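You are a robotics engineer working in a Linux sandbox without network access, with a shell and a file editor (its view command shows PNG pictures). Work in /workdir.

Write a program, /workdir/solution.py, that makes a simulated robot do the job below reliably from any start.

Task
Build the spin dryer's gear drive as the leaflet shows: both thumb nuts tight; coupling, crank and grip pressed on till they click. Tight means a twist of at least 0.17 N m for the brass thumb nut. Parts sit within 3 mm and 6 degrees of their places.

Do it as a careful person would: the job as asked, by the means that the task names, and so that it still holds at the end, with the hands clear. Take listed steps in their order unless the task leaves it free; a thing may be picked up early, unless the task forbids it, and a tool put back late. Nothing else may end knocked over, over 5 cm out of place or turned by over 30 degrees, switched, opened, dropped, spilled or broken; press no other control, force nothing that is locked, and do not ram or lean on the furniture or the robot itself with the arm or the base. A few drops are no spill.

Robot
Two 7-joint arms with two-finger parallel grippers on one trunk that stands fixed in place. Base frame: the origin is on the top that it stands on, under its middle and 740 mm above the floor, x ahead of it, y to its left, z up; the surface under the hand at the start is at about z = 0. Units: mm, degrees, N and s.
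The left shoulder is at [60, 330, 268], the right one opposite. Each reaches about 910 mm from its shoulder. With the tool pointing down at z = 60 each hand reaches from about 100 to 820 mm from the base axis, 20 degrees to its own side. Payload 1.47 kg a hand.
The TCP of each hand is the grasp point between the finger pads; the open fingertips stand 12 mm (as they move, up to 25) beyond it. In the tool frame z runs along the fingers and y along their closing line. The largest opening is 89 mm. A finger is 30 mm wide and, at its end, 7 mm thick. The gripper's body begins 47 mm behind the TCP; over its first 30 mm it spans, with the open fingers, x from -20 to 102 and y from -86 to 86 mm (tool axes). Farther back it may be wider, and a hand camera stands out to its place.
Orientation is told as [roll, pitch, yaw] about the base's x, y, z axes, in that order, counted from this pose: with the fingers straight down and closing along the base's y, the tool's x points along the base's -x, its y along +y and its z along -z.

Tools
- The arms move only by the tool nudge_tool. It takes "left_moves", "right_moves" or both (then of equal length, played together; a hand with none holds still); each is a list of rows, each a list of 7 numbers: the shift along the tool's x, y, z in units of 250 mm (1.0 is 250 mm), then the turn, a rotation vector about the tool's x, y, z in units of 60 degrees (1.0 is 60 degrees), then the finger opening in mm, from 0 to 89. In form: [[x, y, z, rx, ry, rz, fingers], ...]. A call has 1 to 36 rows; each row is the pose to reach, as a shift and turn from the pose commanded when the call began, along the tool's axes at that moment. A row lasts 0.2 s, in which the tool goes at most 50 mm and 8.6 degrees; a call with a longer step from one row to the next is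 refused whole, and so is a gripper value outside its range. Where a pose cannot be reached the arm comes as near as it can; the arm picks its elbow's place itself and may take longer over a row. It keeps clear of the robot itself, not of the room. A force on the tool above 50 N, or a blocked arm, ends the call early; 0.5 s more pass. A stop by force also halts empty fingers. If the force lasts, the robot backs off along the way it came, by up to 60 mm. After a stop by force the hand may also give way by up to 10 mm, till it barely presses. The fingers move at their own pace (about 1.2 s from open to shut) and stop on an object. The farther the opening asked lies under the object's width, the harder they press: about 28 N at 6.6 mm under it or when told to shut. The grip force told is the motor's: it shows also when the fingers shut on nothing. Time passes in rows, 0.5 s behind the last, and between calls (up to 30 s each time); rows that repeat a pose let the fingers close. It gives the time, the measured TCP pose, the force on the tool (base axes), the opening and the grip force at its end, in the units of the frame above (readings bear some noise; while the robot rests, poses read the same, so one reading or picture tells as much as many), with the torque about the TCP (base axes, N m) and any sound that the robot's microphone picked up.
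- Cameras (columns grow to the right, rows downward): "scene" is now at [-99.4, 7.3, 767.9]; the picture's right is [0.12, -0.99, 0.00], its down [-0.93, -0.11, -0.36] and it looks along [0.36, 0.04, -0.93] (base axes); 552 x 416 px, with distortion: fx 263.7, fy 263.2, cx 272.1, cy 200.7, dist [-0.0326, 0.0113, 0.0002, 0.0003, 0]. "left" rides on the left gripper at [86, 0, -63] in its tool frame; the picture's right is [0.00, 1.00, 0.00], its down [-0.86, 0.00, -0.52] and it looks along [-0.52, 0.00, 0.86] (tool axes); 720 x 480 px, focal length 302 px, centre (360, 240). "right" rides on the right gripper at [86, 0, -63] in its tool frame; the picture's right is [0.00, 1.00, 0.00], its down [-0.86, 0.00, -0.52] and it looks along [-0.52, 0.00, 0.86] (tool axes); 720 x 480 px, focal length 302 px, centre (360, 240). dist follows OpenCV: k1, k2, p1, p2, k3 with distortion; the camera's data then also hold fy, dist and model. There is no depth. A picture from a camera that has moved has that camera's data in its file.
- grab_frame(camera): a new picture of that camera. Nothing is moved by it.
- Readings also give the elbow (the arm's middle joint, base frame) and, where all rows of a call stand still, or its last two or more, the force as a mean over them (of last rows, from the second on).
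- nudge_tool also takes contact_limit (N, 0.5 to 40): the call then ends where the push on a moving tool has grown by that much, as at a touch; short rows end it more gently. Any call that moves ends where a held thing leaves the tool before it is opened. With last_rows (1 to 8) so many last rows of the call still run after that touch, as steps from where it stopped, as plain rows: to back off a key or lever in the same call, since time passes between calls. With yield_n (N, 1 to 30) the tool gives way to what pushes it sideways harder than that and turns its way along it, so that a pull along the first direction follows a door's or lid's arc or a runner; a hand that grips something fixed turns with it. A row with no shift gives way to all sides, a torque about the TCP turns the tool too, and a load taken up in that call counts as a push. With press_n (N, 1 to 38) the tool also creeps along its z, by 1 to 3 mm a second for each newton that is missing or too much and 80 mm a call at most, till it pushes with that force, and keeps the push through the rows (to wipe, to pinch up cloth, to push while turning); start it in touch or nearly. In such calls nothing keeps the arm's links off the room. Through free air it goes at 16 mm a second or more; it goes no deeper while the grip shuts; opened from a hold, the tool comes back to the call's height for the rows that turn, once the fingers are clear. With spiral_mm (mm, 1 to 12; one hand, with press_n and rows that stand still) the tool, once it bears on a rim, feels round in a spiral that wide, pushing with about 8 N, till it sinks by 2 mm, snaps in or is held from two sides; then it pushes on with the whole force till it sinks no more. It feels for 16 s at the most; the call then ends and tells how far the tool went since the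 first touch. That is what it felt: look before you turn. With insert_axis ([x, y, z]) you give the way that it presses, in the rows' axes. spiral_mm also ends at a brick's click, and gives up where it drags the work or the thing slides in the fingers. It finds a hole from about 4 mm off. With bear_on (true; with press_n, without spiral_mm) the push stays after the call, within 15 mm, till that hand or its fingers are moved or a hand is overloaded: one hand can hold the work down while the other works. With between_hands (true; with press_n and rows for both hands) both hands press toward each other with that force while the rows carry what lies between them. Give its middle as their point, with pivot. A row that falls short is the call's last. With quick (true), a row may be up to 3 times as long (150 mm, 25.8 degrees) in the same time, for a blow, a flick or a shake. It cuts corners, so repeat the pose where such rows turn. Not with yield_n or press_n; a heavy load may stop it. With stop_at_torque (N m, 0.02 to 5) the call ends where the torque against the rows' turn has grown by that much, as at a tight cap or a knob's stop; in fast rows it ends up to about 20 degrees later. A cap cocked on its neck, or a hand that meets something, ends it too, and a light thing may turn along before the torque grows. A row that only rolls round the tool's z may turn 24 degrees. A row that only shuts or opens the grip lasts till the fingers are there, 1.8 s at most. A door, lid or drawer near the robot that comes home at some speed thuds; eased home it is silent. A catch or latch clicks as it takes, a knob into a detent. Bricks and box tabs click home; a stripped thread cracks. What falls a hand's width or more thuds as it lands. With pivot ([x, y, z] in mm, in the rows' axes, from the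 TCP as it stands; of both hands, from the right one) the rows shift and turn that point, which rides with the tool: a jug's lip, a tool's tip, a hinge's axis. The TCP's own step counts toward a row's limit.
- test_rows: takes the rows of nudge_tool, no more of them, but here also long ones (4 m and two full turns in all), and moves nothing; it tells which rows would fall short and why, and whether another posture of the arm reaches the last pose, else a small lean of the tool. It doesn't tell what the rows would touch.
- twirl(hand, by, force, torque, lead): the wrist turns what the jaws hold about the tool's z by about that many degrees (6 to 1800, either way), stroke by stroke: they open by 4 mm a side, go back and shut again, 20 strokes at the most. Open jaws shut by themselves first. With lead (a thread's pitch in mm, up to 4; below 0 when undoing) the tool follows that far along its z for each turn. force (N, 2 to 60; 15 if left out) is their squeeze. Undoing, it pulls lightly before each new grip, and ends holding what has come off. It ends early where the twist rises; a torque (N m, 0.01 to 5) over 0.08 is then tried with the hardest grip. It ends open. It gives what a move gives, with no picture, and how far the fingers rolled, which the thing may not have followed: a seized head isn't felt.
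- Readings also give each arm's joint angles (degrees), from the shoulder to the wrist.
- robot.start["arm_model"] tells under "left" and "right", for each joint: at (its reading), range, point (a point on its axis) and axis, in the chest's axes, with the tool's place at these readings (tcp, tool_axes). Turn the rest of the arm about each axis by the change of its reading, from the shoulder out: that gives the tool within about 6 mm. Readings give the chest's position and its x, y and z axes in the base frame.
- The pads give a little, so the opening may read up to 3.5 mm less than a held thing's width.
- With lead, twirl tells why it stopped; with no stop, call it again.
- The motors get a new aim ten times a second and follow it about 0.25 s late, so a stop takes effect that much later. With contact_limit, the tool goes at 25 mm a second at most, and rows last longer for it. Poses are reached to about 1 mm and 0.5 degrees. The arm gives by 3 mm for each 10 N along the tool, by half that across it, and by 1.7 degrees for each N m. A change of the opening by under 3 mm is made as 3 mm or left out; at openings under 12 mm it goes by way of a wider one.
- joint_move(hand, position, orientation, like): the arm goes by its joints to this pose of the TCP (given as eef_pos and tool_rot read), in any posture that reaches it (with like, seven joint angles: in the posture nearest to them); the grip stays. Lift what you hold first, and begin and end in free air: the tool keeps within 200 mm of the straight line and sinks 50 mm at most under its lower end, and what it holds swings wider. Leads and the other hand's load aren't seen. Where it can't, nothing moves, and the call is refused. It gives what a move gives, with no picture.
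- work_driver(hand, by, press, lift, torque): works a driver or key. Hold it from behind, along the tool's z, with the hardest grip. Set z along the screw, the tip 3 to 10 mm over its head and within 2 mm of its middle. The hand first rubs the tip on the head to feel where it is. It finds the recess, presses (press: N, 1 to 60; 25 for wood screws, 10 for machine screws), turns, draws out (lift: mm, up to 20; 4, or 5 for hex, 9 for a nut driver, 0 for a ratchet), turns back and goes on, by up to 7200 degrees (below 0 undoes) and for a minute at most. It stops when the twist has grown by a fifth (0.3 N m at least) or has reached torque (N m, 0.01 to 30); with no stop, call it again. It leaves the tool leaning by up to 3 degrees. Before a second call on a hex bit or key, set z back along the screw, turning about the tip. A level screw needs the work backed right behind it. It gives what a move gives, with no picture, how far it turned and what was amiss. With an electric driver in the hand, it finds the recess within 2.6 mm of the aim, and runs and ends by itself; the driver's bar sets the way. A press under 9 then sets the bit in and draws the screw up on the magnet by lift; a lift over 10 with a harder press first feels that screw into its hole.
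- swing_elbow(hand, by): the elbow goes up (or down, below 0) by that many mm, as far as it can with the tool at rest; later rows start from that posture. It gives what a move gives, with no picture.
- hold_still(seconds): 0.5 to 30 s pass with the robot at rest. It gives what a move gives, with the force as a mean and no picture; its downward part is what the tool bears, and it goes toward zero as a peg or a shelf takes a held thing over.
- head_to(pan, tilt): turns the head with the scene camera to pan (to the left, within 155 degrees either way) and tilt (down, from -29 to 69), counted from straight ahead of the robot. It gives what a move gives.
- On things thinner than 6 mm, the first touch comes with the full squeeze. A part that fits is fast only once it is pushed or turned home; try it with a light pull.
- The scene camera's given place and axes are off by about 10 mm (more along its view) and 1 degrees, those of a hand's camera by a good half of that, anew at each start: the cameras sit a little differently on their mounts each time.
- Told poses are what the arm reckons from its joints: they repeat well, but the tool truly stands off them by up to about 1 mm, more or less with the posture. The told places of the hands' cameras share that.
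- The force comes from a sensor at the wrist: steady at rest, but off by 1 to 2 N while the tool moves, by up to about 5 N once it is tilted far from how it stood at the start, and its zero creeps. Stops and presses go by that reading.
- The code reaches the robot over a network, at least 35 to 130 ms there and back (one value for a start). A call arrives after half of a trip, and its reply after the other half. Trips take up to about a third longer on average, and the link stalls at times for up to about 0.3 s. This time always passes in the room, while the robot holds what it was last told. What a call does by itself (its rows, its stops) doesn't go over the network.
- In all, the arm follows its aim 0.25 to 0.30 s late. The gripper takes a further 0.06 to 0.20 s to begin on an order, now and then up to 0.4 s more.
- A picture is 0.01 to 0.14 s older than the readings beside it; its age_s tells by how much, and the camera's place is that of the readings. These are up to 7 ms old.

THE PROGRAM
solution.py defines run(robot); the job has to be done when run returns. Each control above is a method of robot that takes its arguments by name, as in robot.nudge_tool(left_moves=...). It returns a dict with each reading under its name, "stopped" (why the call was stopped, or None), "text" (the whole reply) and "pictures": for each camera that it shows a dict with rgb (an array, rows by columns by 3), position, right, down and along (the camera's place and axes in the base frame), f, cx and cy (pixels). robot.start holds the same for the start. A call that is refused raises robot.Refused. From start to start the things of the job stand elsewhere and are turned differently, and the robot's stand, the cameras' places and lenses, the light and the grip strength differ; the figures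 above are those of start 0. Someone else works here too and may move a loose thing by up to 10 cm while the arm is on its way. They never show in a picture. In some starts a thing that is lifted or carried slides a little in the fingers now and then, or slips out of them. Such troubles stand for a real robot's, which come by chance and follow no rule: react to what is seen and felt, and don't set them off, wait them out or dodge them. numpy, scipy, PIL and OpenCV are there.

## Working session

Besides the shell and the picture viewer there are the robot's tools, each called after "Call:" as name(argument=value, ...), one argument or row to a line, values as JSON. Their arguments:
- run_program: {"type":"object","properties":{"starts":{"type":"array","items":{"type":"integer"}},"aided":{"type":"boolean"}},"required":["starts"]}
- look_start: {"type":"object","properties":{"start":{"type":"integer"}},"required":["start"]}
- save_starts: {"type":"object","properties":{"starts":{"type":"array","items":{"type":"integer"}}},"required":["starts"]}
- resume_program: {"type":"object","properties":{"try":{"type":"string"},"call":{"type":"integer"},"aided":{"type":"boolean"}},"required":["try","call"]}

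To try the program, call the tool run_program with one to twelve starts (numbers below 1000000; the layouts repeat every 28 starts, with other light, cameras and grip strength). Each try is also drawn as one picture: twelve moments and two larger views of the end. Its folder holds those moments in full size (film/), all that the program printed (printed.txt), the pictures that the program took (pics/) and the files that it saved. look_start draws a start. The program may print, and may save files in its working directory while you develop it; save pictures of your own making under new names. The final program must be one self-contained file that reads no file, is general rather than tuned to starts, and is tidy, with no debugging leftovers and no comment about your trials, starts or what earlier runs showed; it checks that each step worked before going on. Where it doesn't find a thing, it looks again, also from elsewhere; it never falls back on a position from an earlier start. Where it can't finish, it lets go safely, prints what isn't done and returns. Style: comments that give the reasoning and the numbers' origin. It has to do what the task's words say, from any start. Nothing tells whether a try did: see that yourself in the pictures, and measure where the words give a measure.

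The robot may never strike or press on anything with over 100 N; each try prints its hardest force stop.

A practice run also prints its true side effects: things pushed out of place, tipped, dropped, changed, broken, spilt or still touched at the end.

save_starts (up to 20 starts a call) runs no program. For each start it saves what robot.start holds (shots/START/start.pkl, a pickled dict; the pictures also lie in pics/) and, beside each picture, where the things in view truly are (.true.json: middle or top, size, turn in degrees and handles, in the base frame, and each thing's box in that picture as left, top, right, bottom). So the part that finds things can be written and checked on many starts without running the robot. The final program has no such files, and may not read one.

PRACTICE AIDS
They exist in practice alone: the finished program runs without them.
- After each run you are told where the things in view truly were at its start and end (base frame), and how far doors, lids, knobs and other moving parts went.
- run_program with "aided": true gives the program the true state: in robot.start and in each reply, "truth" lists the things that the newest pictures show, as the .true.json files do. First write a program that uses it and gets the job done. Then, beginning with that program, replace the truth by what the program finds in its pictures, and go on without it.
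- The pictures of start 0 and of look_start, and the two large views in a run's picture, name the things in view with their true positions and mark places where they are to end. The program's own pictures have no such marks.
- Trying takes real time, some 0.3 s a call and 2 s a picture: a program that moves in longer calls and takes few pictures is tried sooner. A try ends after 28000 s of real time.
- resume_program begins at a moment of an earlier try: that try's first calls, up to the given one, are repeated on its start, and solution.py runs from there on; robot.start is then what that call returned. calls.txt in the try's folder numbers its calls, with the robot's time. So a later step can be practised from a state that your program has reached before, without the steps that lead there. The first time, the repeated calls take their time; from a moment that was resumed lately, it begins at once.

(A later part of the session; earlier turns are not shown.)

```bash
cd /workdir && cat src/d_room.py
```

```text
# ---------------------------------------------------------------------------------------------
# The room: wherever a camera sees the bench's top, its line of sight was free
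# ---------------------------------------------------------------------------------------------

class Room:
    CELL = 5.0
    SIZE = np.array([1400, 840])  # of the top, as the scene camera shows it
    LEVELS = (0, 25, 50, 80, 120, 170, 220)
    TALL = 280  # what has not been seen may be as tall as the leaflet, the tallest thing here

    def __init__(self):
        self.cells = np.moveaxis(np.mgrid[-600:1100:self.CELL, -1200:1200:self.CELL, :1][..., 0], 0, -1)
        self.height = np.full(self.cells.shape[:2], self.TALL, np.float32)
        self.votes = np.zeros_like(self.height)  # of the pictures, for and against each cell being top
        self.walls = self.edges = np.zeros((0, 3))  # (nx, ny, d): inside while n . p < d
        self.slabs = []

    def find_top(self, view):
        """Set view.top: smooth stretches, outside the mask view.blind, with the colour of the top.

        The top is bluer than walls, floor and leaflet by 0.25 and more in log colour; coloured
        light moves its own colour by up to 0.25, but gently.
        """
        L = np.log(cv2.GaussianBlur(view.image, (0, 0), 1.4) + 8)
        slope = np.hypot(*(norm(cv2.Sobel(L, -1, *way), axis=2) for way in ((1, 0), (0, 1)))) / 8
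        smooth = (slope < 0.035) & ~view.blind
        known = self.height == 0
        if not known.any():  # the robot stands on the top
            known = norm(self.cells - [150, 0, 0], axis=2) < 250
        pixels = view.project(self.cells[known])
        u, v = pixels[view.shows(pixels)].round().astype(int).T
        view.top = np.zeros_like(smooth)
        if smooth[v, u].sum() < 50:
            return
        L = L - np.median(L[v, u][smooth[v, u]], axis=0)
        blue, green = L @ [-2, 1, 1], L @ [-1, 2, -1]
        _, labels, stats, _ = cv2.connectedComponentsWithStats(np.uint8(smooth & (blue > -0.3)), connectivity=4)
        areas = stats[:, cv2.CC_STAT_AREA] / labels.size
        for k in np.nonzero(areas > 0.004)[0][1:]:
            patch = labels == k
            # The leaflet's drawings have the top's colour too, but lie over no known top.
            if np.median(blue[patch]) > -0.15 and abs(np.median(green[patch])) < 0.12 and (
                    areas[k] > 0.04 or patch[v, u].sum() > 20):
                view.top |= patch

    def learn(self, view):
        pixels = view.project(self.cells)
        shown = view.shows(pixels)
        u, v = pixels[shown].round().astype(int).T
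        self.votes[shown] += np.where(view.top, 1, -0.7 * ~view.blind)[v, u]  # less against: things hide the top
        for z in self.LEVELS:
            i, j = np.nonzero(self.height > z)
            pixels = view.project(self.cells[i, j] + [0, 0, z])
            shown = view.shows(pixels)
            u, v = pixels[shown].round().astype(int).T
            free = view.top[v, u]
            self.height[i[shown][free], j[shown][free]] = z

    def outline(self, robot_balls):
        """Work out the top's four edges, and the walls that may rise at them."""
        seen = self.cells[cv2.morphologyEx(np.uint8(self.votes > 0), cv2.MORPH_OPEN, disc(5)) > 0]

        def most_covered(yaw):
            tiles = (carry(turn(z=yaw), seen)[:, :2] // 20).astype(int) + 90
            counts = np.bincount(tiles @ [180, 1], minlength=180 ** 2).reshape(180, 180)
            middle = divmod(uniform_filter(counts / 1.0, self.SIZE // 20 + 1, mode="constant").argmax(), 180)
            return seen[(abs(tiles - middle) <= self.SIZE // 40).all(1), :2]

        # In bright light a pale wall can pass for the top, so only as much counts as the top can cover.
        top = max(map(most_covered, range(0, 180, 2)), key=len)
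        corners = cv2.boxPoints(cv2.minAreaRect(top.astype(np.float32))).astype(float)
        self.middle = np.r_[corners.mean(0), 0]
        out = (corners + np.roll(corners, 1, 0)) / 2 - self.middle[:2]
        normals = out / norm(out, axis=1, keepdims=True)
        self.edges = np.c_[normals, np.zeros(4)]
        for edge, (x, y) in zip(self.edges, normals):
            # An edge is where a fifth of the top's strips reach: fewer may be a patch of wall taken for top.
            strips = top @ [-y, x] // 25
            edge[2] = np.percentile([(top[strips == k] @ [x, y]).max() for k in np.unique(strips)], 80)
        # The long side at the robot's back is open. At the others a wall may rise, though not
        # through where the arms stood at the start.
        back = np.argmin(normals[:, 0] / norm(out, axis=1))
        self.front_edge, self.walls = self.edges[back], np.delete(self.edges, back, 0)
        middles, radii = robot_balls
        self.walls[:, 2] = np.maximum(self.walls[:, 2], (middles[:, :2] @ self.walls[:, :2].T + radii[:, None]).max(0))

    def chart(self, things):
        """Work out the distances to all that is not one of the known things."""
        for body, T in things:
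            near = norm(self.cells - T[:3, 3] * [1, 1, 0], axis=2) < body.radius + norm(body.middle[:2]) + 20
            gaps = [body.distance(carry(inv(T), self.cells[near] + [0, 0, z])) for z in (5, 18)]
            self.height[near] *= np.min(gaps, axis=0) > 15
        height = self.height * (self.inside(self.front_edge[None], self.cells) > 20)
        height *= cv2.morphologyEx(np.uint8(height > 0), cv2.MORPH_OPEN, disc(13))  # narrower is a part or a shadow
        self.slabs = []
        for below, z in zip(self.LEVELS, self.LEVELS[1:] + (self.TALL,)):
            solid = np.uint8(height > below)
            outside, inside = (cv2.distanceTransform(m, cv2.DIST_L2, cv2.DIST_MASK_PRECISE) for m in (1 - solid, solid))
            self.slabs.append((z, (outside - inside) * self.CELL))

    def index(self, points):
        k = ((points[..., :2] - self.cells[0, 0, :2]) / self.CELL).round().astype(int)
        return tuple(np.moveaxis(np.clip(k, 0, np.array(self.height.shape) - 1), -1, 0))

    def distance(self, points):
        """From each point to the nearest obstacle that stands on the top; below 0 inside."""
        at, gaps = self.index(points), []
        for z, plan in self.slabs:
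            beside, over = plan[at], points[..., 2] - z
            gaps.append(np.where((beside > 0) & (over > 0), np.hypot(beside, over), np.maximum(beside, over)))
        return np.min(gaps, axis=0)

    @staticmethod
    def inside(lines, points):
        return (lines[:, 2] - points[..., :2] @ lines[:, :2].T).min(-1)


# ---------------------------------------------------------------------------------------------
# Finding things by colour, shape and edges
# ---------------------------------------------------------------------------------------------

def tints(view):
    """Each pixel against the top around it, in log colour: brightness, warmth and greenness."""
    L, top = np.log(view.image + 8), view.top.astype(np.float32)
    small = cv2.resize(np.dstack([L * top[..., None], top]), None, fx=0.25, fy=0.25, interpolation=cv2.INTER_AREA)
    spread = sum(weight * cv2.GaussianBlur(small, (0, 0), s) for weight, s in ((1, 2.5), (1e-2, 8), (1e-4, 30)))
    D = L - cv2.resize(spread[..., :3] / (spread[..., 3:] + 1e-20), tuple(view.size))
    return cv2.GaussianBlur(D, (0, 0), 0.6) @ np.float32([[1 / 3, 1, -0.5], [1 / 3, 0, 1], [1 / 3, -1, -0.5]])


def tinted(view, kind):
    low, high = np.array(KINDS[kind].tint).T
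    return ((view.tints > low) & (view.tints < high)).all(2)


def overlay(view, signs, scale, body, T, slide):
    """Slide the body's outline over signs (+1 tinted, -1 not): how well it fills, and the pose then."""
    polygons = [p * scale for p in view.outline(body, T)]
    low, high = np.vstack(polygons).min(0).astype(int) - 5, np.vstack(polygons).max(0).astype(int) + 6
    shape = filled([p - low for p in polygons], high - low)
    inner, around = cv2.erode(shape, disc(3)), cv2.dilate(shape, disc(7)) - shape
    stamp = np.float32(inner / max(inner.sum(), 1) - around / max(around.sum(), 1)) / 2
    rows, columns = (np.arange(low[k] - slide, high[k] + slide) for k in (1, 0))
    fits = cv2.matchTemplate(signs.take(rows, 0, mode="clip").take(columns, 1, mode="clip"), stamp, cv2.TM_CCORR)
    _, best, _, where = cv2.minMaxLoc(fits)
    middle = carry(T, body.middle)
    moved = view.at_height(view.project(middle) + (np.array(where) - slide) / scale, middle[2])
    return best, shift(*(moved - middle)) @ T


def in_sight(view, body, T, blind):
    shape = cv2.dilate(filled([p + 200 for p in view.outline(body, T)], view.size + 400), disc(7)) > 0
    return np.pad(blind, 200, constant_values=True)[shape].sum() < 0.07 * shape.sum()


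def sightings(view, kind, blind, where, odds=0.75):
    """(score, pose) of whatever looks like that kind, outside the mask blind, at places where(point)."""
    body, rests = KINDS[kind].body, KINDS[kind].rests
    mask = tinted(view, kind) & ~blind
    signs = np.float32(2 * mask - 1) * ~blind
    signs[[0, -1]] = signs[:, [0, -1]] = 0
    blobs = cv2.morphologyEx(np.uint8(mask), cv2.MORPH_OPEN, disc(3))
    count, labels, stats, middles = cv2.connectedComponentsWithStats(cv2.dilate(blobs, disc(3)))
    found = []
    for k in range(1, count):
        middle = view.at_height(middles[k], 15)
        pixel = np.dot(middle - view.eye, view.pose[:3, 2]) / view.f[0]  # its size there, in mm
        if not (0.4 < max(stats[k, 2:4]) * pixel / body.radius < 5 and where(middle)):
            continue
        rim = cv2.dilate(np.uint8(labels == k), disc(25)) > cv2.dilate(np.uint8(labels == k), disc(15))
        if view.top[rim].mean() < 0.25:  # a part has the top around it
            continue
        scale = min(1, max(pixel / 1.5, 14 * pixel / body.radius))
        scaled = cv2.resize(signs, None, fx=scale, fy=scale, interpolation=cv2.INTER_AREA)
        step = int(np.clip(600 / body.radius, 6, 20))
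        guesses = []
        for rest in rests:
            for spin in range(0, 360, 360 if KINDS[kind].round and abs(rest[2, 2]) > 0.99 else step):
                T = turn(z=spin) @ rest
                own = carry(T, body.middle)
                T = shift(*(view.at_height(middles[k], own[2]) - own)) @ T
                fill, T = overlay(view, scaled, scale, body, T, int(0.7 * body.radius / pixel * scale) + 2)
                guesses.append((fill * (1 if np.isclose(rest[2, 2], rests[0][2, 2], atol=0.1) else odds), T))
        guesses.sort(key=lambda guess: -guess[0])
        tried = [(fill, view.fit(body, T, [4, 4, 0, 0, 0, 6], shift(*carry(T, body.middle))))
                 for fill, T in guesses[:6] if fill > max(0.4, guesses[0][0] - 0.15)]
        if tried:
            score, T = max(((fill * view.match(body, T), T) for fill, T in tried), key=lambda one: one[0])
            if in_sight(view, body, T, blind):  # else it may be a piece of something else
                found.append((score, T))
    return found


def tint_signs(view, kind, others):
    """For each pixel 1 if it may show that kind, -1 if it doesn't, and 0 if there is no telling."""
    tint = tinted(view, kind)
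    signs = np.float32(2 * tint - 1) * ~view.blind
    for cover in (view.cover([thing]) for thing in others):  # it may be behind them, or look like them
        signs[cover & (~tint | (tint[cover].sum() > 0.4 * cover.sum()))] = 0
    return signs


def free_sightings(views, kind, near, others, likely):
    """(score, pose) for a part that may lie anyhow on or against the others, from pictures all round near.

    The poses likely are tried in any case.
    """
    body, corner, cell = KINDS[kind].body, np.r_[near[:2] - 200, -4], 4
    signs, inside, found = [tint_signs(view, kind, others) for view in views], body.filling(80) - body.middle, []

    def votes_at(points):
        return np.mean([map_coordinates(sign, np.moveaxis(view.project(points)[..., ::-1], -1, 0), order=1)
                        for view, sign in zip(views, signs)], axis=0)

    cells = corner + cell * np.moveaxis(np.mgrid[:100, :100, :34], 0, -1)
    votes = votes_at(cells)
    mass = uniform_filter(np.clip(votes - 0.25, 0, 1), int(min(body.radius, 60) / cell) * 2 + 1)

    def fill(turns, places):
        at = (inside @ turns.swapaxes(-1, -2) + places[..., None, :] - corner) / cell
        return map_coordinates(votes, np.moveaxis(at, -1, 0), order=1, cval=-1).mean(-1)

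    def refined(T, reach, sigma=(4, 4, 4, 20, 20, 20), odds=1.0):
        T = views[0].fit(body, T, sigma, shift(*carry(T, body.middle)), others, reach=reach, also=views[1:])
        edges = np.mean([view.match(body, T, others) for view in views])
        score = odds * edges * np.clip(votes_at(carry(T, inside + body.middle)).mean() + 0.3, 0, 1)
        floor = carry(T, body.points)[:, 2].min()
        if abs(floor) < 5:
            return score * min(1, 1.15 - abs(floor) / 10), shift(z=-floor) @ T
        return score * (1 if floor > 0 and gap(body, T, others) < 5 else 0.4), T  # nothing floats

    for _ in range(3):
        peak = cells[np.unravel_index(mass.argmax(), mass.shape)]
        mass[norm(cells - peak, axis=-1) < 1.5 * body.radius] = -1
        # Random poses each climb to where the body is best filled with its tint; then the edges decide.
        turns = Rotation.random(300, RANDOM).as_matrix()
        places = peak + RANDOM.normal(0, body.radius / 6, (300, 3))
        fills = fill(turns, places)
        for stride in np.geomspace(body.radius / 4, 0.7, 80):
            new_turns = Rotation.from_rotvec(RANDOM.normal(0, stride / body.radius, (300, 3))).as_matrix() @ turns
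            new_places = places + RANDOM.normal(0, stride / 2, (300, 3))
            new_fills = fill(new_turns, new_places)
            k = new_fills > fills
            turns[k], places[k], fills[k] = new_turns[k], new_places[k], new_fills[k]
        for k in [k for k in np.argsort(-fills)[:16] if fills[k] > 0.2]:
            T = shift(*places[k])
            T[:3, :3] = turns[k]
            found.append(refined(T @ shift(*-body.middle), 6))
    found.sort(key=lambda one: -one[0])
    for _, T in found[:3]:
        level = framed(turn(z=heading(T[:, 0])), T @ shift(*body.middle)) @ shift(*-body.middle)
        found += [refined(U, 6) for U in (level, body.flipped(level, 0))]
        found += [refined(U, 4) for U in [T] + [body.flipped(T, axis) for axis in range(3)]]
    found += [refined(T, 6, *how) for T in likely for how in ((), ((4, 4, 2, 0, 0, 10), 1.1))]
    levers = np.sqrt(body.radius ** 2 - (np.ptp(body.points, axis=0) / 2) ** 2).clip(12)
    for _ in range(16):  # shaking it by about 4 mm frees the best one from neighbouring edges
        shake = shift(*body.middle + RANDOM.normal(0, 2, 3)) @ turn(*RANDOM.normal(0, 230 / levers)) @ shift(*-body.middle)
        found.append(refined(max(found, key=lambda one: one[0])[1] @ shake, 6))
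    if KINDS[kind].two_ended:  # its drum fits either way up; the right way explains more edges
        score, T = max(found, key=lambda one: one[0])
        drum_middle = shift(*body.lumps[0].mean(0))
        rivals = [refined(T @ drum_middle @ turn(x=180) @ turn(z=a) @ inv(drum_middle), 4) for a in (0, 40, 80)]
        found.append((score + 0.01, max([T] + [U for other, U in rivals if other > 0.7 * score],
                                        key=lambda U: sum(view.support(body, U, others) for view in views))))
    return found
```

```bash
cd /workdir && cat src/e_arm.py
```

```text
# ---------------------------------------------------------------------------------------------
# The arms: kinematics, and balls that stand for their bulk
# ---------------------------------------------------------------------------------------------

SHOULDER = {"left": np.array([60.0, 330, 268]), "right": np.array([60.0, -330, 268])}
SENSE = {"left": -1, "right": 1}  # the left arm counts joints 1, 3, 5 and 7 the other way round
# From each joint to the next with all readings at 0, and the joints' ranges (from arm_model).
LINKS = np.array([(0, 0, 0), (0, 0, 0), (52.5, 0, 293), (-77.5, 0, 342.5), (0, 0, 0), (-76, 0, 97),
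                  (0, 0, 149.8)])
LOWEST = np.array([-175, -116, -175, -3, -175, -95, -175.0]) + 4
HIGHEST = np.array([175, 118, 175, 181, 175, 178, 175.0]) - 4
# (joint, x, y, z, radius) in the frame behind that joint, from the right arm's outline in the
# scene camera; the left arm is its mirror image. The last three balls are the wrist.
ARM_BALLS = np.array([(1, 0, -15, 0, 55), (1, 0, 78, 0, 55), (1, 0, 88, 65, 48), (1, 0, 75, 130, 52),
                      (1, 0, 0, 140, 58), (2, 15, 0, 215, 52), (3, 0, 0, 0, 58), (3, 0, -65, 0, 55),
                      (3, -38, -78, 65, 48), (3, -77.5, -62, 130, 52), (3, -77.5, 0, 140, 55),
                      (4, 0, -10, -130, 48), (4, 0, -62, -115, 45), (4, 0, -72, -55, 42),
                      (4, 0, -62, 0, 48), (5, 0, 0, 0, 52), (5, -76, 0, 0, 52), (5, -76, 0, 60, 45)])
UPPER_ARM, WRIST = slice(0, 5), slice(len(ARM_BALLS) - 3, None)  # the latter with the hand
COLUMNS = {side: Body(cores=[np.vstack([drum(46, 0, 85, x + dx, y, 16) for dx in (-40, 17)] + [ring(48, 115, x, y, 16)]),
                             drum(51, 100, 200, x, y, 12), lathe([(51, 150), (65, 220), (65, 310), (40, 325)], x, y, 12)])
           for side, (x, y, _) in SHOULDER.items()}
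# Their flanges, and the plugs at their backs.
FEET = [Body(cores=[drum(65, 0, 10, x, y, 16), box((x - 110, x), (y - 28, y + 28), (15, 60))]) for x, y, _ in SHOULDER.values()]
# The scene camera's post: foot, ball head, clamp plate and the rod that leans back.
POST = Body(cores=[drum(50, 0, 38, n=12), drum(34, 38, 92, n=12), box((-112, 78), (-30, 30), (90, 112)),
                   np.vstack([ring(18, 106, -10, n=8), ring(18, 800, -150, n=8)])])
STAND = [(body, np.eye(4)) for body in (POST, *COLUMNS.values(), *FEET)]


def frames(side, Q):
    """For postures Q: each joint's place, the axes behind it, and the tool's pose."""
    Q = np.radians(np.atleast_2d(Q))
    place, axes = np.tile(SHOULDER[side], (len(Q), 1)), np.tile(np.eye(3), (len(Q), 1, 1))
    places, all_axes = [], []
    for j in range(7):
        about = np.array([0, 1, 0] if j % 2 else [0, 0, SENSE[side]])
        axes = axes @ Rotation.from_rotvec(Q[:, j, None] * about).as_matrix()
        places.append(place)
        all_axes.append(axes)
        place = place + axes @ LINKS[j]
    tool = np.tile(np.eye(4), (len(Q), 1, 1))
    tool[:, :3, :3], tool[:, :3, 3] = axes * [-1, -1, 1], place
    return np.stack(places, 1), np.stack(all_axes, 1), tool


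def swing_to(side, points):
    """The first joint's reading with the arm towards these points."""
    return SENSE[side] * heading((points - SHOULDER[side]).T)


def postures(side, goals):
    """Elbow-up postures for these tool poses, and which of them get there."""
    goals = np.reshape(goals, (-1, 4, 4))
    Q = np.tile([0.0, 10, 0, 115, 0, 55, 0], (len(goals), 1))
    Q[:, 0] = swing_to(side, goals[:, :3, 3] - 200 * goals[:, :3, 2])
    Q[:, 6] = wrap(Q[:, 0] - SENSE[side] * heading(goals[:, :2, 0].T))
    willing = np.array([1, 1, 0.02, 1, 1, 1, 1])  # joint 3 would swing the elbow sideways
    for _ in range(40):
        places, axes, tool = frames(side, Q)
        miss = np.c_[(goals[:, :3, 3] - tool[:, :3, 3]) / 300,
                     Rotation.from_matrix(goals[:, :3, :3] @ tool[:, :3, :3].swapaxes(1, 2)).as_rotvec()]
        A = np.where(np.arange(7)[:, None] % 2, axes[..., 1], SENSE[side] * axes[..., 2])
        J = np.concatenate([np.cross(A, tool[:, None, :3, 3] - places) / 300, A], 2)
        WJ = J * willing[:, None]
        step = np.degrees(WJ @ np.linalg.solve(J.swapaxes(1, 2) @ WJ + 1e-4 * np.eye(6), miss[..., None]))[..., 0]
        if np.abs(step).max() < 1e-3:
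            break
        Q = np.clip(Q + step / np.maximum(1, np.abs(step).max(1, keepdims=True) / 15), LOWEST, HIGHEST)
    return Q, np.abs(miss).max(1) < 1e-3


def hand_balls(opening):
    """(x, y, z, radius) in the tool frame: fingertips, ribs, knuckles, body and camera."""
    half, tip = opening / 2, fingertip(opening)
    balls = [(x, s * (half + y), tip - back, r) for s in (1, -1) for xs, y, back, r in (
        ((-12, -4, 4, 12), 3.5, 4, 4), ((-12, 0, 12), 3.5, 13, 4), ((-8, 8), 6, 20, 8),
        ((-8, 8), 6, 34, 9), ((0,), 16, 56, 20)) for x in xs]
    balls += [(0, s * y, -72, 25) for s in (1, -1) for y in (15, max(half + 17, 40))]
    return np.array(balls + [(45, 0, -72, 22), (82, 0, -70, 23), (0, 0, -110, 48), (0, 0, -150, 45)], float)


def arm_balls(side, Q, hand):
    """The middles (posture, ball, xyz) and the radii of the balls of an arm and its hand."""
    places, axes, tool = frames(side, Q)
    j = ARM_BALLS[:, 0].astype(int)
    arm = places[:, j] + np.einsum("nbij,bj->nbi", axes[:, j], ARM_BALLS[:, 1:4] * [1, SENSE[side], 1])
    hand_at = tool[:, None, :3, 3] + np.einsum("nij,bj->nbi", tool[:, :3, :3], hand[:, :3])
    return np.concatenate([arm, hand_at], 1), np.r_[ARM_BALLS[:, 4], hand[:, 3]]


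class Trouble(Exception):
    """A step did not work."""


class Blocked(Trouble):
    """A hand did not get to where it was sent, or found no hold there."""


class Arm:
    """One arm's controls, in poses of the base frame."""

    def __init__(self, robot, side):
        self.robot, self.side = robot, side
        self.clicked = False  # whether a click was heard since this was last reset
        self.read(robot.start)
        self.asked = 89.0  # the opening last asked for
        self.load = None  # (part, its pose in the tool frame)
        self.came_from = self.joints  # the posture in which its last leg through the room began
        self.clear_z = None  # while the hand is down at its work: the height that it came from
        self.told_camera = inv(self.pose) @ told_pose(robot.start["pictures"][side])
        self.camera = self.told_camera  # the camera's true pose in the tool frame, once calibrated
        self.trust = 0.0  # how well the fingers' outline bore that pose out

    def read(self, reply):
        self.pose = shift(*reply[self.side + "_eef_pos"])
        self.pose[:3, :3] = Rotation.from_euler("xyz", reply[self.side + "_tool_rot"], degrees=True).as_matrix()
        self.pose = self.pose @ TOOL_DOWN
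        self.joints = np.array(reply[self.side + "_joint angles"], float)
        self.opening = reply[self.side + "_grip_width"]
        self.force = np.array(reply[self.side + "_force"], float)
        self.torque = np.array(reply[self.side + "_wrist_torque"], float)
        self.stopped = reply["stopped"]
        heard = [line for line in reply["text"].splitlines() if line.startswith("heard")]
        self.clicked |= any(word in line for line in heard for word in ("snap", "click"))

    def play(self, poses, openings=None, **options):
        """One row for each pose; the fingers stay as asked, or take these openings."""
        openings = openings or [self.asked] * len(poses)
        steps = [inv(self.pose) @ T for T in poses]
        rows = [np.r_[D[:3, 3] / 250, turn_of(D) / 60, opening].round(6).tolist()
                for D, opening in zip(steps, openings)]
        self.asked = openings[-1]
        self.read(self.robot.nudge_tool(**{self.side + "_moves": rows}, **options))

    def line(self, goal, mm=25.0, degrees=8.0, **options):
        """Go straight to goal, with at most these steps a row, and come to rest."""
        D = inv(self.pose) @ goal
        n = int(np.clip(np.ceil(max(norm(D[:3, 3]) / mm, norm(turn_of(D)) / degrees)), 1, 33))
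        shares = [(k + 1) / n for k in range(n)] + [1, 1]
        self.play([self.pose @ shift(*s * D[:3, 3]) @ turn(*s * turn_of(D)) for s in shares], **options)

    def go(self, goal, **options):
        """The same, where nothing ought to be in the way."""
        self.line(goal, **options)
        if self.stopped or self.off(goal):
            raise Blocked(f"the {self.side} hand did not get there: {self.stopped or 'out of reach'}")

    def set_fingers(self, opening):
        self.play([self.pose], [opening])

    def joint_move(self, q):
        goal = frames(self.side, q)[2][0]
        angles = Rotation.from_matrix((goal @ TOOL_DOWN)[:3, :3]).as_euler("xyz", degrees=True)
        self.read(self.robot.joint_move(hand=self.side, position=goal[:3, 3].tolist(),
                                        orientation=angles.tolist(), like=q.tolist()))

    def push(self, most, farthest):
        """From a touch, press down with up to that force till it clicks or has gone that far; then ease off.

        The arm gives by 0.3 mm/N along the tool and 0.15 across. It also bends sideways under a push,
        which would cock the part or turn the crank, so each step gives way to the side force and
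        takes back half of the drift.
        A held part is rocked about its foot as well: that takes the friction out of the fit, which
        is about half of the force needed.
        """
        start, free, aim = self.pose, self.force, np.zeros(3)
        for _ in range(18):
            load = self.force - free
            if self.clicked or start[2, 3] - self.pose[2, 3] > farthest or (load[2] > most - 2 and not self.load):
                break
            step = np.r_[np.clip(0.2 * load[:2] + (start - self.pose)[:2, 3] / 2, -1.5, 1.5), -min(0.3 * (most - load[2]), 2.5)]
            goal, rocking = shift(*step) @ self.pose, []
            if self.load and load[2] > most - 6:
                foot = shift(*self.load[1][:3, 3])
                rocking = [goal @ foot @ turn(x=4 * np.sin(k * np.pi / 4)) @ inv(foot) for k in range(1, 16)]
            self.play(rocking + [goal] * 2)
            if self.stopped:
                return
            aim += step
        self.play([shift(*(self.pose - start)[:3, 3] - aim) @ self.pose] * 2)

    def tighten(self, by, torque):
        """Turn a nut on by that many degrees at the most; the twist that it took, if it stopped."""
        self.read(self.robot.twirl(hand=self.side, by=float(by), torque=torque, lead=1.0))
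        self.asked = self.opening
        slipped_at = re.search(r"at about ([\d.]+) N m", self.stopped or "")
        return float(slipped_at[1]) if slipped_at else torque * ("torque asked" in (self.stopped or ""))

    def trace(self, q):
        """Lead the tool along the way that the joints would take to q."""
        n = int(np.abs(q - self.joints).sum() / 3) + 2
        poses = list(frames(self.side, np.linspace(self.joints, q, n))[2][1:])
        for k in range(0, len(poses), 18):
            self.play(poses[k:k + 18])
            if self.stopped or self.off(poses[k:k + 18][-1]):
                return

    def off(self, goal):
        """Whether the tool has stayed clearly short of goal."""
        miss = inv(self.pose) @ goal
        return norm(miss[:3, 3]) > 4 or norm(turn_of(miss)) > 3

    def look(self, picture=None):
        picture = picture or self.robot.grab_frame(camera=self.side)["pictures"][self.side]
        if self.trust < 0.92 and not self.load:
            self.calibrate(View(picture, self.told_camera))
        tool = told_pose(picture) @ inv(self.told_camera)
        view = View(picture, tool @ self.camera, [(fingers(self.opening), tool)])
        view.tool = tool
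        return view

    def calibrate(self, view):
        """Find where the camera truly sits from the outline of the fingers in its picture."""
        body = fingers(self.opening)
        # Its told place is off by about 5 mm and half a degree, which is more than one fit finds.
        guesses = [self.told_camera @ inv(self.camera)] + [shift(*at) for at in box(*[(-6, 6)] * 3)]
        for guess in guesses:
            T = view.fit(body, guess, [5, 5, 5, 0.5, 0.5, 0.5], self.told_camera, reach=30)
            if view.match(body, T) > self.trust:
                self.camera, self.trust = inv(T) @ self.told_camera, view.match(body, T)
            if self.trust > 0.88:
                break
```

```bash
cd /workdir && cat src/f_bench.py
```

```text
# ---------------------------------------------------------------------------------------------
# The bench: what stands where, and safe ways for the arms between it
# ---------------------------------------------------------------------------------------------

class Part:
    def __init__(self, key):
        self.key, self.kind, self.body = key, KINDS[key], KINDS[key].body
        self.pose = None  # None while it is in a hand or not found
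        self.trail = []  # where it was, or seemed to be, since it was last taken or set down
        self.stations = []  # where it has been set down
        self.circled = []  # the places that were looked at from all round since it was lost
        self.lay = None  # its pose when it was last taken
        self.fallen = False  # whether it may have come to rest in an unusual way
        self.placed = False  # whether it is on its pin
        self.done = False
        self.attempts = 0  # at mounting it, since it was last taken
        self.votes = 0j  # how its mark is turned on the base: one pitch is a full turn of this number

    @property
    def last_place(self):
        return self.trail[-1] if self.trail else None

    def lose(self, place, fallen=False):
        self.trail.append(np.array(place))
        self.pose, self.placed, self.circled, self.fallen = None, False, [], self.fallen or fallen


def above(T, by):
    """Backed off from a tool pose, half way between straight up and back along the fingers."""
    way = np.array([0, 0, 1]) - T[:3, 2]
    return shift(*by * way / norm(way)) @ T


def distance(a, b):
    """Between postures, in degrees of the shoulder's swing; the wrist's joints move less bulk."""
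    return norm((a - b) * [1, 1, 1, 0.7, 0.4, 0.4, 0.25], axis=-1)


def sweep(corners):
    """Postures every 2 degrees along a way by the joints."""
    return np.vstack([np.linspace(a, b, int(distance(a, b) / 2) + 2) for a, b in zip(corners, corners[1:])])


def road_map(side):
    """A lattice of postures with the fingers down, and the links between neighbours."""
    reaches, heights = (190, 250, 330, 430, 540, 640), (150, 210, 280, 350, 420)
    ahead, reached = postures(side, [shift(*SHOULDER[side][:2]) @ shift(reach, 0, z) @ turn(x=180)
                                     for reach in reaches for z in heights])
    bearings, rolls = range(-168, 169, 12), range(-150, 151, 60)
    nodes = np.array([[bearing, q[1], 0, q[3], 0, q[5], roll] for bearing in bearings for roll in rolls for q in ahead])
    index = np.arange(len(nodes)).reshape(len(bearings), len(rolls), len(reaches), len(heights))
    links = np.vstack([np.c_[np.delete(index, 0, k).ravel(), np.delete(index, -1, k).ravel()] for k in range(4)])
    return nodes, links[reached[links % len(ahead)].all(1)]


ROADS = {side: road_map(side) for side in SHOULDER}
BUMP = Body(cores=[drum(80, -80, 80, n=12)])  # stands for whatever unseen thing a hand has met


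class Bench:
    ROOMY = 25.0  # mm of air that make a way through the room safe; more earns nothing
    RISE = 80.0  # from this far above, the hand comes down to its work in a straight line

    def __init__(self, robot):
        self.robot = robot
        self.arms = {side: Arm(robot, side) for side in SHOULDER}
        self.room = Room()
        self.base = Part("base")
        self.base_fits = []  # its poses as measured so far
        self.parts = [Part(key) for key in ORDER]
        self.rest = []  # (body, pose) of the bridge's rest, once seen
        self.bumps = []  # (body, pose) of what was met on the way
        self.planned = []  # (body, pose) of parts that are taken to be mounted already, for thinking ahead
        self.sectors = {side: (-180, 180) for side in SHOULDER}  # within which each shoulder swings freely
        self.errand = None  # the (side, tool pose) last set out for
        self.shunned = []  # those that proved hard to get to

    def other(self, arm):
        return self.arms["left" if arm.side == "right" else "right"]

    def things(self, but=()):
        found = [(p.body, p.pose) for p in [self.base] + self.parts if p.pose is not None and p not in but]
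        return found + self.rest + self.planned

    def hand(self, arm):
        """The balls of a hand as it is now, with its load."""
        balls = hand_balls(max(arm.opening, 12))
        if arm.load:
            part, held = arm.load
            corners = carry(held, np.vstack([v[::max(1, len(v) // 12)] for v in part.body.lumps]))
            balls = np.vstack([balls, np.c_[corners, np.full(len(corners), 2.0)]])
        return balls

    def air(self, side, Q, hand, but=(), close=False):
        """The air round each ball in each posture; the other arm's column counts, not its links.

        In close work things are known to a millimetre, so air round the fingers counts fourfold.
        """
        middles, radii = arm_balls(side, Q, hand)

        def gaps(things, middles=middles, radii=radii):
            flat = middles.reshape(-1, 3)
            least = np.min([body.distance(carry(inv(T), flat)) for body, T in things], axis=0)
            return least.reshape(middles.shape[:2]) - radii

        air = middles[..., 2] - radii
        # At work the fingertips may all but touch the top; on the way, a part may have been put anywhere.
        air = np.where(radii > 15, 2, 50) * air if close else air - 40
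        if self.things(but):
            air = np.minimum(air, gaps(self.things(but)) * (np.where(radii > 15, 2, 4) if close else 1))
        air = np.minimum(air, self.room.distance(middles) - radii)
        air[:, UPPER_ARM] = np.inf  # it stays above all but the leaflet, and far from that
        air = np.minimum(air, self.room.inside(self.room.walls, middles) - radii)
        air = np.minimum(air, gaps([thing for thing in STAND if thing[0] is not COLUMNS[side]] + self.bumps * (not close)))
        own = norm(middles[:, WRIST, None] - middles[:, None, UPPER_ARM], axis=-1) - radii[UPPER_ARM]
        air[:, WRIST] = np.min([air[:, WRIST], own.min(2) - radii[WRIST],
                                gaps([(COLUMNS[side], np.eye(4))], middles[:, WRIST], radii[WRIST])], axis=0)
        return air

    def find_sectors(self):
        """From the base, how far each arm can swing before the post or a wall leaves it little room."""
        for side, (nodes, _) in ROADS.items():
            tight = np.setdiff1d(nodes[:, 0], nodes[self.air(side, nodes, hand_balls(50)).min(1) > 18, 0])
            ahead = swing_to(side, self.base.pose[:3, 3])
            self.sectors[side] = tight[tight < ahead - 12].max(initial=-180), tight[tight > ahead + 12].min(initial=180)

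    def cut_off(self, side, swings):
        return (swings < self.sectors[side][0]) | (swings > self.sectors[side][1])

    def between(self, side, Q, hand, Q_other, hand_other):
        """The air from each ball of one arm, in each posture, to the other arm in any of its postures."""
        a, ra = arm_balls(side, Q, hand)
        b, rb = arm_balls("left" if side == "right" else "right", Q_other, hand_other)
        gaps = [KDTree(b[:, sized].reshape(-1, 3)).query(a, distance_upper_bound=300)[0] - rb[sized].max()
                for sized in (rb < 10, (rb >= 10) & (rb < 30), (rb >= 30) & (rb < 50), rb >= 50)]
        return np.min(gaps, axis=0) - ra

    def rate(self, side, goals, openings, but=()):
        """The worth of working at each tool pose: about the air there and on the way down, in mm."""
        hand = np.vstack([hand_balls(opening) for opening in np.atleast_1d(openings)])
        Q, reached = postures(side, [above(T, up * self.RISE) for T in goals for up in (0, 0.25, 1)])
        air = np.full(len(Q), -999.0)
        if reached.any():
            air[reached] = self.air(side, Q[reached], hand, but, close=True).min(1)
            # The robot itself keeps its hand 23 mm off its columns.
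            middles, radii = arm_balls(side, Q[reached], hand)
            for column in COLUMNS.values():
                gaps = column.distance(middles[:, WRIST].reshape(-1, 3)).reshape(len(middles), -1) - radii[WRIST]
                air[reached] = np.minimum(air[reached], 2 * (gaps.min(1) - 24))
        air = np.minimum(air.reshape(-1, 3).min(1), self.ROOMY)
        # Prefer joints far from their ends, an arm that isn't stretched and a wrist that is bent.
        ends = np.minimum(Q - LOWEST, HIGHEST - Q)[:, [3, 5, 6]] - [0, 0, 10]
        slack = np.c_[ends, Q[:, 3] - 55, np.abs(Q[:, 5]) - 20].min(1).reshape(-1, 3).min(1)
        ease = np.interp(slack, [-20, 0, 20], [0.1, 0.4, 1]) * np.where(self.cut_off(side, Q[::3, 0]), 0.3, 1)
        worth = np.where(air > 0, air * ease + slack / 100 + 0.3, air)
        for shunned_side, U in self.shunned:
            alike = [side == shunned_side and norm(T[:3, 3] - U[:3, 3]) < 30 and norm(turn_of(inv(U) @ T)) < 35
                     for T in goals]
            worth = np.where(alike, 0.2 * worth - 1, worth)
        return worth

    def route(self, arm, goal=None, parking=None, round_other=True):
        """Postures that lead through free air to the posture goal.

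        Or, given what it costs to stay at each posture of the road map, to one of them.
        """
        side, hand, other = arm.side, self.hand(arm), self.other(arm)
        nodes, links = ROADS[side]
        back, first, last = len(nodes) + np.arange(3)  # the way back may be the only one out of a corner
        nodes = np.vstack([nodes, arm.came_from, arm.joints, arm.joints if goal is None else goal])

        def air_round(Q):
            air = self.air(side, Q, hand)
            if round_other:
                air = np.minimum(air, self.between(side, Q, hand, other.joints, self.hand(other)))
            return air, arm_balls(side, Q, hand)[0]

        ends = list(zip(*air_round(nodes[first:])))

        def toll(Q):
            """The factor on a way's length. Its ends may be tight; away from them each ball is to get clear."""
            air, middles = air_round(Q)
            due = np.min([there - 2 + 0.1 * norm(middles - at, axis=2) for there, at in ends], axis=0)
            lack = (np.minimum(due, self.ROOMY) - air).max(1).clip(0)
            return 1 + (lack / 4) ** 2 + 1e5 * (lack > 18)

        def cost(a, b):
            return toll(sweep(nodes[[a, b]])).max() * distance(nodes[a], nodes[b])

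        if goal is not None and toll(sweep(nodes[first:])).max() < 1.5:
            return nodes[first:]
        tolls = np.r_[toll(nodes[:first]), 1, 1]
        near = [(end, k) for end in (back, first, last)[:2 if goal is None else 3]
                for k in np.argsort(distance(nodes[end], nodes[:back]) * tolls[:back])[:20]]
        links = np.vstack([links, near, (back, first)])
        costs = tolls[links].max(1) * distance(*nodes[links.T])
        known = np.zeros(len(links), bool)
        if goal is None:
            links = np.vstack([links, np.c_[np.full(back, last), np.arange(back)]])
            costs, known = np.r_[costs, parking + 1], np.r_[known, np.ones(back, bool)]
        number = {frozenset(link): k for k, link in enumerate(links.tolist())}
        while True:  # only the links of the best way are looked at closely
            graph = csr_matrix((costs + 1e-6, links.T), (len(nodes),) * 2)
            total, onward = dijkstra(graph, directed=False, indices=last, return_predecessors=True)
            if total[first] > 2e4:
                raise Blocked(f"the {side} arm finds no free way")
            way = [first]
            while way[-1] != last:
                way.append(onward[way[-1]])
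            used = [number[frozenset(link)] for link in zip(way, way[1:])]
            if known[used].all():
                break
            for k in [k for k in used if not known[k]]:
                costs[k], known[k] = cost(*links[k]), True
        way, run, short = way[:-1] if goal is None else way, np.cumsum(np.r_[0, costs[used]]), [0]
        while short[-1] < len(way) - 1:  # cut the corners that can be cut
            a = short[-1]
            short.append(next(b for b in range(len(way) - 1, a, -1)
                              if b == a + 1 or cost(way[a], way[b]) < run[b] - run[a] + 10))
        return nodes[[way[k] for k in short]]

    def make_room(self, arm, Q, enough=35):
        """Move the other arm out of the way of these postures of arm."""
        idle, Q = self.other(arm), np.vstack([arm.joints, Q])

        def apart(P, Q):
            return self.between(idle.side, P, self.hand(idle), Q, self.hand(arm)).min(1)

        if apart(idle.joints, Q) > enough:
            return
        room = apart(ROADS[idle.side][0], Q[np.linspace(0, len(Q) - 1, 12).astype(int)])
        self.follow(idle, self.route(idle, parking=np.interp(room, [10, 15, 50, 150], [1e5, 3000, 60, 0])))
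        if apart(idle.joints, Q) < 8:
            raise Blocked(f"the {idle.side} arm can't make room")

    def follow(self, arm, route):
        for goal in route[1:]:
            start = arm.joints
            if np.abs(goal - start).max() < 0.5:
                continue
            # joint_move takes only legs that keep near their straight line.
            legs = int(np.abs((goal - start) / [55, 40, 90, 60, 90, 70, 400]).max()) + 1
            for q in np.linspace(start, goal, legs + 1)[1:]:
                try:
                    arm.joint_move(q)
                except self.robot.Refused:
                    arm.trace(q)
                aim = frames(arm.side, q)[2][0]
                if "force" in (arm.stopped or ""):
                    ahead = (aim - arm.pose)[:3, 3]
                    self.bumps.append((BUMP, shift(*carry(arm.pose, (0, 0, -70)) + 150 * ahead / (norm(ahead) + 1))))
                if arm.stopped or arm.off(aim):
                    raise Blocked(f"the {arm.side} arm did not get there: {arm.stopped or 'out of reach'}")

    def travel(self, arm, goal, up=0.0):
        """Go through free air to up above goal, with room made for going on down."""
        self.errand = arm.side, goal
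        over, there = postures(arm.side, [above(goal, up), goal])[0]
        route = self.route(arm, over, round_other=False)
        try:
            self.make_room(arm, sweep([*route, there]))
        except Blocked:  # the other arm is cornered: it is enough if it clears the goal
            self.make_room(arm, sweep([over, there]), enough=15)
            route = self.route(arm, over)
        self.follow(arm, route)
```

```bash
cd /workdir && cat src/g_search.py
```

```text
# ---------------------------------------------------------------------------------------------
# Looking round
# ---------------------------------------------------------------------------------------------

class Lookout(Bench):
    SURE = 0.27  # the least score of a sighting that counts

    def __init__(self, robot):
        super().__init__(robot)
        balls = [arm_balls(side, arm.joints, self.hand(arm)) for side, arm in self.arms.items()]
        self.first_balls = np.vstack([b[0][0] for b in balls]), np.concatenate([b[1] for b in balls])
        self.surveyed = False
        self.range = 130  # how far from its last places a part is expected; it grows while searches fail
        self.mirages = []  # (key, place) of sightings that a close look did not bear out

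    def robot_mask(self, view, arm=None):
        """The pixels that the robot takes up in a picture of that arm's camera, or the scene's."""
        mask = np.uint8(view.cover(view.hiding + STAND))
        for one in self.arms.values():
            middles, radii = arm_balls(one.side, one.joints, self.hand(one))
            depths = (middles[0] - view.eye) @ view.pose[:3, 2]
            for pixel, r, depth in list(zip(view.project(middles[0]), radii, depths))[:WRIST.start if one is arm else None]:
                if depth > 1.2 * r and np.abs(pixel).max() < 3000:
                    cv2.circle(mask, tuple(map(int, pixel)), int(1.1 * r * view.f[0] / depth), 1, -1)
        return mask > 0

    def study(self, arm, picture=None):
        """A hand camera's picture, with the top and the tints worked out."""
        view = arm.look(picture)
        view.blind = self.robot_mask(view, arm)
        self.room.find_top(view)
        view.tints = tints(view)
        return view

    def scan_scene(self, picture=None):
        picture = picture or self.robot.grab_frame(camera="scene")["pictures"]["scene"]
        view = View(picture, told_pose(picture))
        view.blind = self.robot_mask(view)
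        self.room.find_top(view)
        self.room.learn(view)
        self.chart()

    def chart(self):
        if not self.surveyed:  # later, slanting views would only blur the outline
            self.room.outline(self.first_balls)
        self.room.chart(self.things() + STAND)

    def spot(self, view, parts):
        """(score, key, pose) of what a picture shows of these parts, apart from the other things."""
        others = self.things(but=parts)
        if any(p.key == "bridge" for p in parts):
            others = [thing for thing in others if thing[0] is not REST]

        def where(point):
            return self.room.inside(self.room.edges, point) > -10 and norm(point - view.eye) < 680

        return [(score, key, T) for key, odds in {p.key: 0.9 if p.fallen else 0.75 for p in parts}.items()
                for score, T in sightings(view, key, view.blind, where, odds)
                if score > self.SURE and not overlaps(KINDS[key].body, T, others)]

    def assign(self, seen, parts):
        """Give each of these parts its best sighting at a place of its own; return those that have none."""
        taken, left = [], list(parts)
        # The crank's hub by itself looks much like the spacer, so a larger thing counts for more.
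        for _, key, T in sorted(seen, key=lambda one: -one[0] * KINDS[one[1]].body.radius ** 0.25):
            alike = [p for p in left if p.key == key]
            if alike and not overlaps(KINDS[key].body, T, taken):
                part = min(alike, key=lambda p: 0 if p.last_place is None else norm(p.last_place - T[:3, 3]))
                self.settle(part, T)
                taken.append((part.body, T))
                left.remove(part)
        return left

    def settle(self, part, T):
        either_way_up = part.key in ("spacer", "bridge")
        part.pose = part.body.flipped(T, 0) if either_way_up and tilt(T) > 100 else T
        if part.key == "bridge" and part.lay is None and T[2, 3] > 10:
            self.rest = [(REST, shift(z=-T[2, 3]) @ T)]

    def credit(self, key, T):
        """A sighting counts half where one has been wrong before."""
        return 0.5 if any(key == k and norm(T[:3, 3] - at) < 15 for k, at in self.mirages) else 1

    def viewpoints(self):
        """Cells on the top, and tool poses high over them with how well each would show each cell."""
        cells = self.room.cells[::8, ::8].reshape(-1, 3)
        cells, points = cells[self.room.inside(self.room.edges, cells) > -100] + [0, 0, 10], []
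        for side, arm in self.arms.items():
            poses = [shift(*SHOULDER[side][:2]) @ turn(z=a) @ shift(reach, 0, z) @ turn(z=yaw) @ TOOL_DOWN
                     for a in range(-180, 180, 20) for reach in (280, 400, 520, 640) for z in (240, 330)
                     for yaw in range(0, 360, 60)]
            poses = [T for T in poses if self.room.inside(self.room.edges, T[:3, 3]) > 30
                     and self.room.inside(self.room.walls, carry(T, [(0, 0, 0), arm.camera[:3, 3]])).min() > 130]
            for T, q, reached in zip(poses, *postures(side, poses)):
                if reached:
                    x, y, depth = carry(inv(T @ arm.camera), cells).T
                    # The picture spans 1.19 by 0.79 to each side; the fingers fill its lower middle.
                    shown = (abs(x) < 1.05 * depth) & (y > -0.68 * depth) & (y < np.where(abs(x) > 0.75 * depth, 0.6, 0.08) * depth)
                    points.append((arm, T, q, shown * np.clip((640 - norm([x, y, depth], axis=0)) / 200, 0, 1)))
        return cells, points

    def search(self, views=()):
        """Look from one place after another till all missing parts are found."""
        held = [arm.load[0] for arm in self.arms.values() if arm.load]
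        missing = [p for p in [self.base] + self.parts if p.pose is None and p not in held]
        cells, points = self.viewpoints()
        unseen, seen = np.ones(len(cells)), []
        for _ in range(16):
            for part in missing:
                part.pose = None
            for view in views:
                seen += [(score * self.credit(key, T), key, T) for score, key, T in self.spot(view, missing)]
                self.room.learn(view)
            left = self.assign([one for one in seen if one[0] > self.SURE], missing)
            self.chart()
            if not left:
                self.range = 130
                return
            # A moved or fallen part is near its last place; at first the parts lie round the middle.
            likely = sum(1 / (1 + (norm((cells - at)[:, :2], axis=1) / (self.range if p.trail else 450)) ** 3)
                         for p in left for at in p.trail or [self.room.middle])
            likely *= unseen * (self.room.inside(self.room.edges, cells) > 0)
            arm, shown = self.go_to_look(points, cells, likely)
            unseen *= 1 - 0.9 * shown
            views = [self.study(arm)]
        self.range *= 3
        raise Trouble("not found: " + ", ".join(p.kind.name for p in left))

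    def scout(self):
        """Look at what is still unseen round the parts and the shoulders, for the arms need room there."""
        cells, points = self.viewpoints()
        places = [T[:2, 3] for _, T in self.things()] + [at[:2] for at in SHOULDER.values()]
        unseen = np.interp(np.min([norm(cells[:, :2] - at, axis=1) for at in places], axis=0), [200, 400], [1, 0])
        for _ in range(4):
            likely = unseen * (self.room.distance(cells + [0, 0, 220]) < 0)
            if max(point[3] @ likely for point in points) < 8:
                return
            arm, shown = self.go_to_look(points, cells, likely)
            unseen *= 1 - 0.9 * shown
            self.room.learn(self.study(arm))
            self.chart()

    def take_post(self, arm, pose):
        """Go to a place to look from. Half open, the fingers hide the least."""
        self.travel(arm, pose)
        if abs(arm.opening - 50) > 10:
            arm.set_fingers(50)

    def go_to_look(self, points, cells, likely):
        """Take a free hand to the viewpoint that shows the most of the likely cells."""
        choices = []
        for arm, T, q, shown in sorted(points, key=lambda point: -point[3] @ likely):
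            if not arm.load and self.air(arm.side, q, self.hand(arm)).min() > 20:
                eye = (T @ arm.camera)[:3, 3]
                shown = shown * ~np.any([body.hides(eye, cells, 15) for body, _ in STAND], axis=0)
                choices.append((shown @ likely / (1 + np.abs(q - arm.joints)[:6].max() / 300), arm, T, shown))
                if len(choices) == 80:
                    break
        for _, arm, T, shown in sorted(choices, key=lambda choice: -choice[0]):
            try:
                self.take_post(arm, T)
                return arm, shown
            except Trouble:
                continue
        raise Trouble("no hand can get anywhere to look")

    def circle(self, place):
        """Pictures of a place from up to four sides."""
        poses = [shift(*place[:2], z) @ turn(z=yaw) @ shift(-back) @ TOOL_DOWN
                 for yaw in range(0, 360, 30) for z, back in ((170, 50), (240, 20))]
        choices = [(arm, T, q) for side, arm in self.arms.items()
                   for T, q, worth in zip(poses, postures(side, poses)[0], self.rate(side, poses, 50)) if worth > 10]
        views = []
        while choices and len(views) < 4:
            choices.sort(key=lambda choice: distance(choice[2], choice[0].joints) + choice[1][2, 3])
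            arm, T, _ = choices.pop(0)
            try:
                self.take_post(arm, T)
            except Trouble:
                continue
            views.append(self.study(arm))
            choices = [choice for choice in choices if choice[1][:3, 0] @ T[:3, 0] < 0.3]
            self.room.learn(views[-1])
        if len(views) < 2:
            raise Trouble("there is no room to look from several sides")
        self.chart()
        for view in views:  # the leaflet shows the parts' tints too
            view.blind |= self.room.distance(view.at_height(np.indices(view.size).T, 0)) < 0
        return views

    def survey(self):
        self.scan_scene(self.robot.start["pictures"]["scene"])
        views = [self.study(arm, self.robot.start["pictures"][side]) for side, arm in self.arms.items()]
        for view in views:
            self.room.learn(view)
        self.chart()
        for arm in self.arms.values():
            arm.set_fingers(50)  # narrower fingers hide less, and need less room
        try:
            self.search(views)
        except Trouble:  # a missing part is looked for again when its turn comes
            if self.base.pose is None:
                self.search()
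        self.scan_scene()
        self.scout()
        self.surveyed = True
        self.find_sectors()
        self.look_at_base()

    def look_at_base(self):
        """Measure the base from close by; only its pins tell its two ends apart."""
        poses = [shift(*self.base.pose[:2, 3], 150) @ turn(z=yaw) @ shift(x=20) @ TOOL_DOWN
                 for yaw in heading(self.base.pose[:, 0]) + np.array([60, 90, 120, 240, 270, 300])]
        choices = [(worth, side, T) for side, arm in self.arms.items()
                   for worth, T in zip(self.rate(side, poses, arm.opening), poses)]
        for _, side, T in sorted(choices, key=lambda choice: -choice[0])[:6]:
            try:
                self.travel(self.arms[side], T)
            except Trouble:
                continue
            view, others = self.arms[side].look(), self.things([self.base])
            U = view.fit(BASE, self.base.pose, [5, 5, 0, 0, 0, 3], others=others, reach=15)
            ends = [view.fit(FITTINGS, U @ turn(z=a), [1, 1, 0, 0, 0, 1], others=others) for a in (0, 180)]
            pins = [view.match(PINS, U, others) for U in ends]
            if max(pins) > min(pins) + 0.1:
                self.base.pose = ends[np.argmax(pins)]
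                return
        raise Trouble("the base can't be made out")


def overlaps(body, T, things):
    """Whether a body stands where one of these things is."""
    middles = carry(T, [v.mean(0) for v in body.lumps])
    return any(other.distance(carry(inv(U), middles)).min() < 3
               or body.distance(carry(inv(T) @ U, [v.mean(0) for v in other.lumps])).min() < 3 for other, U in things)
```

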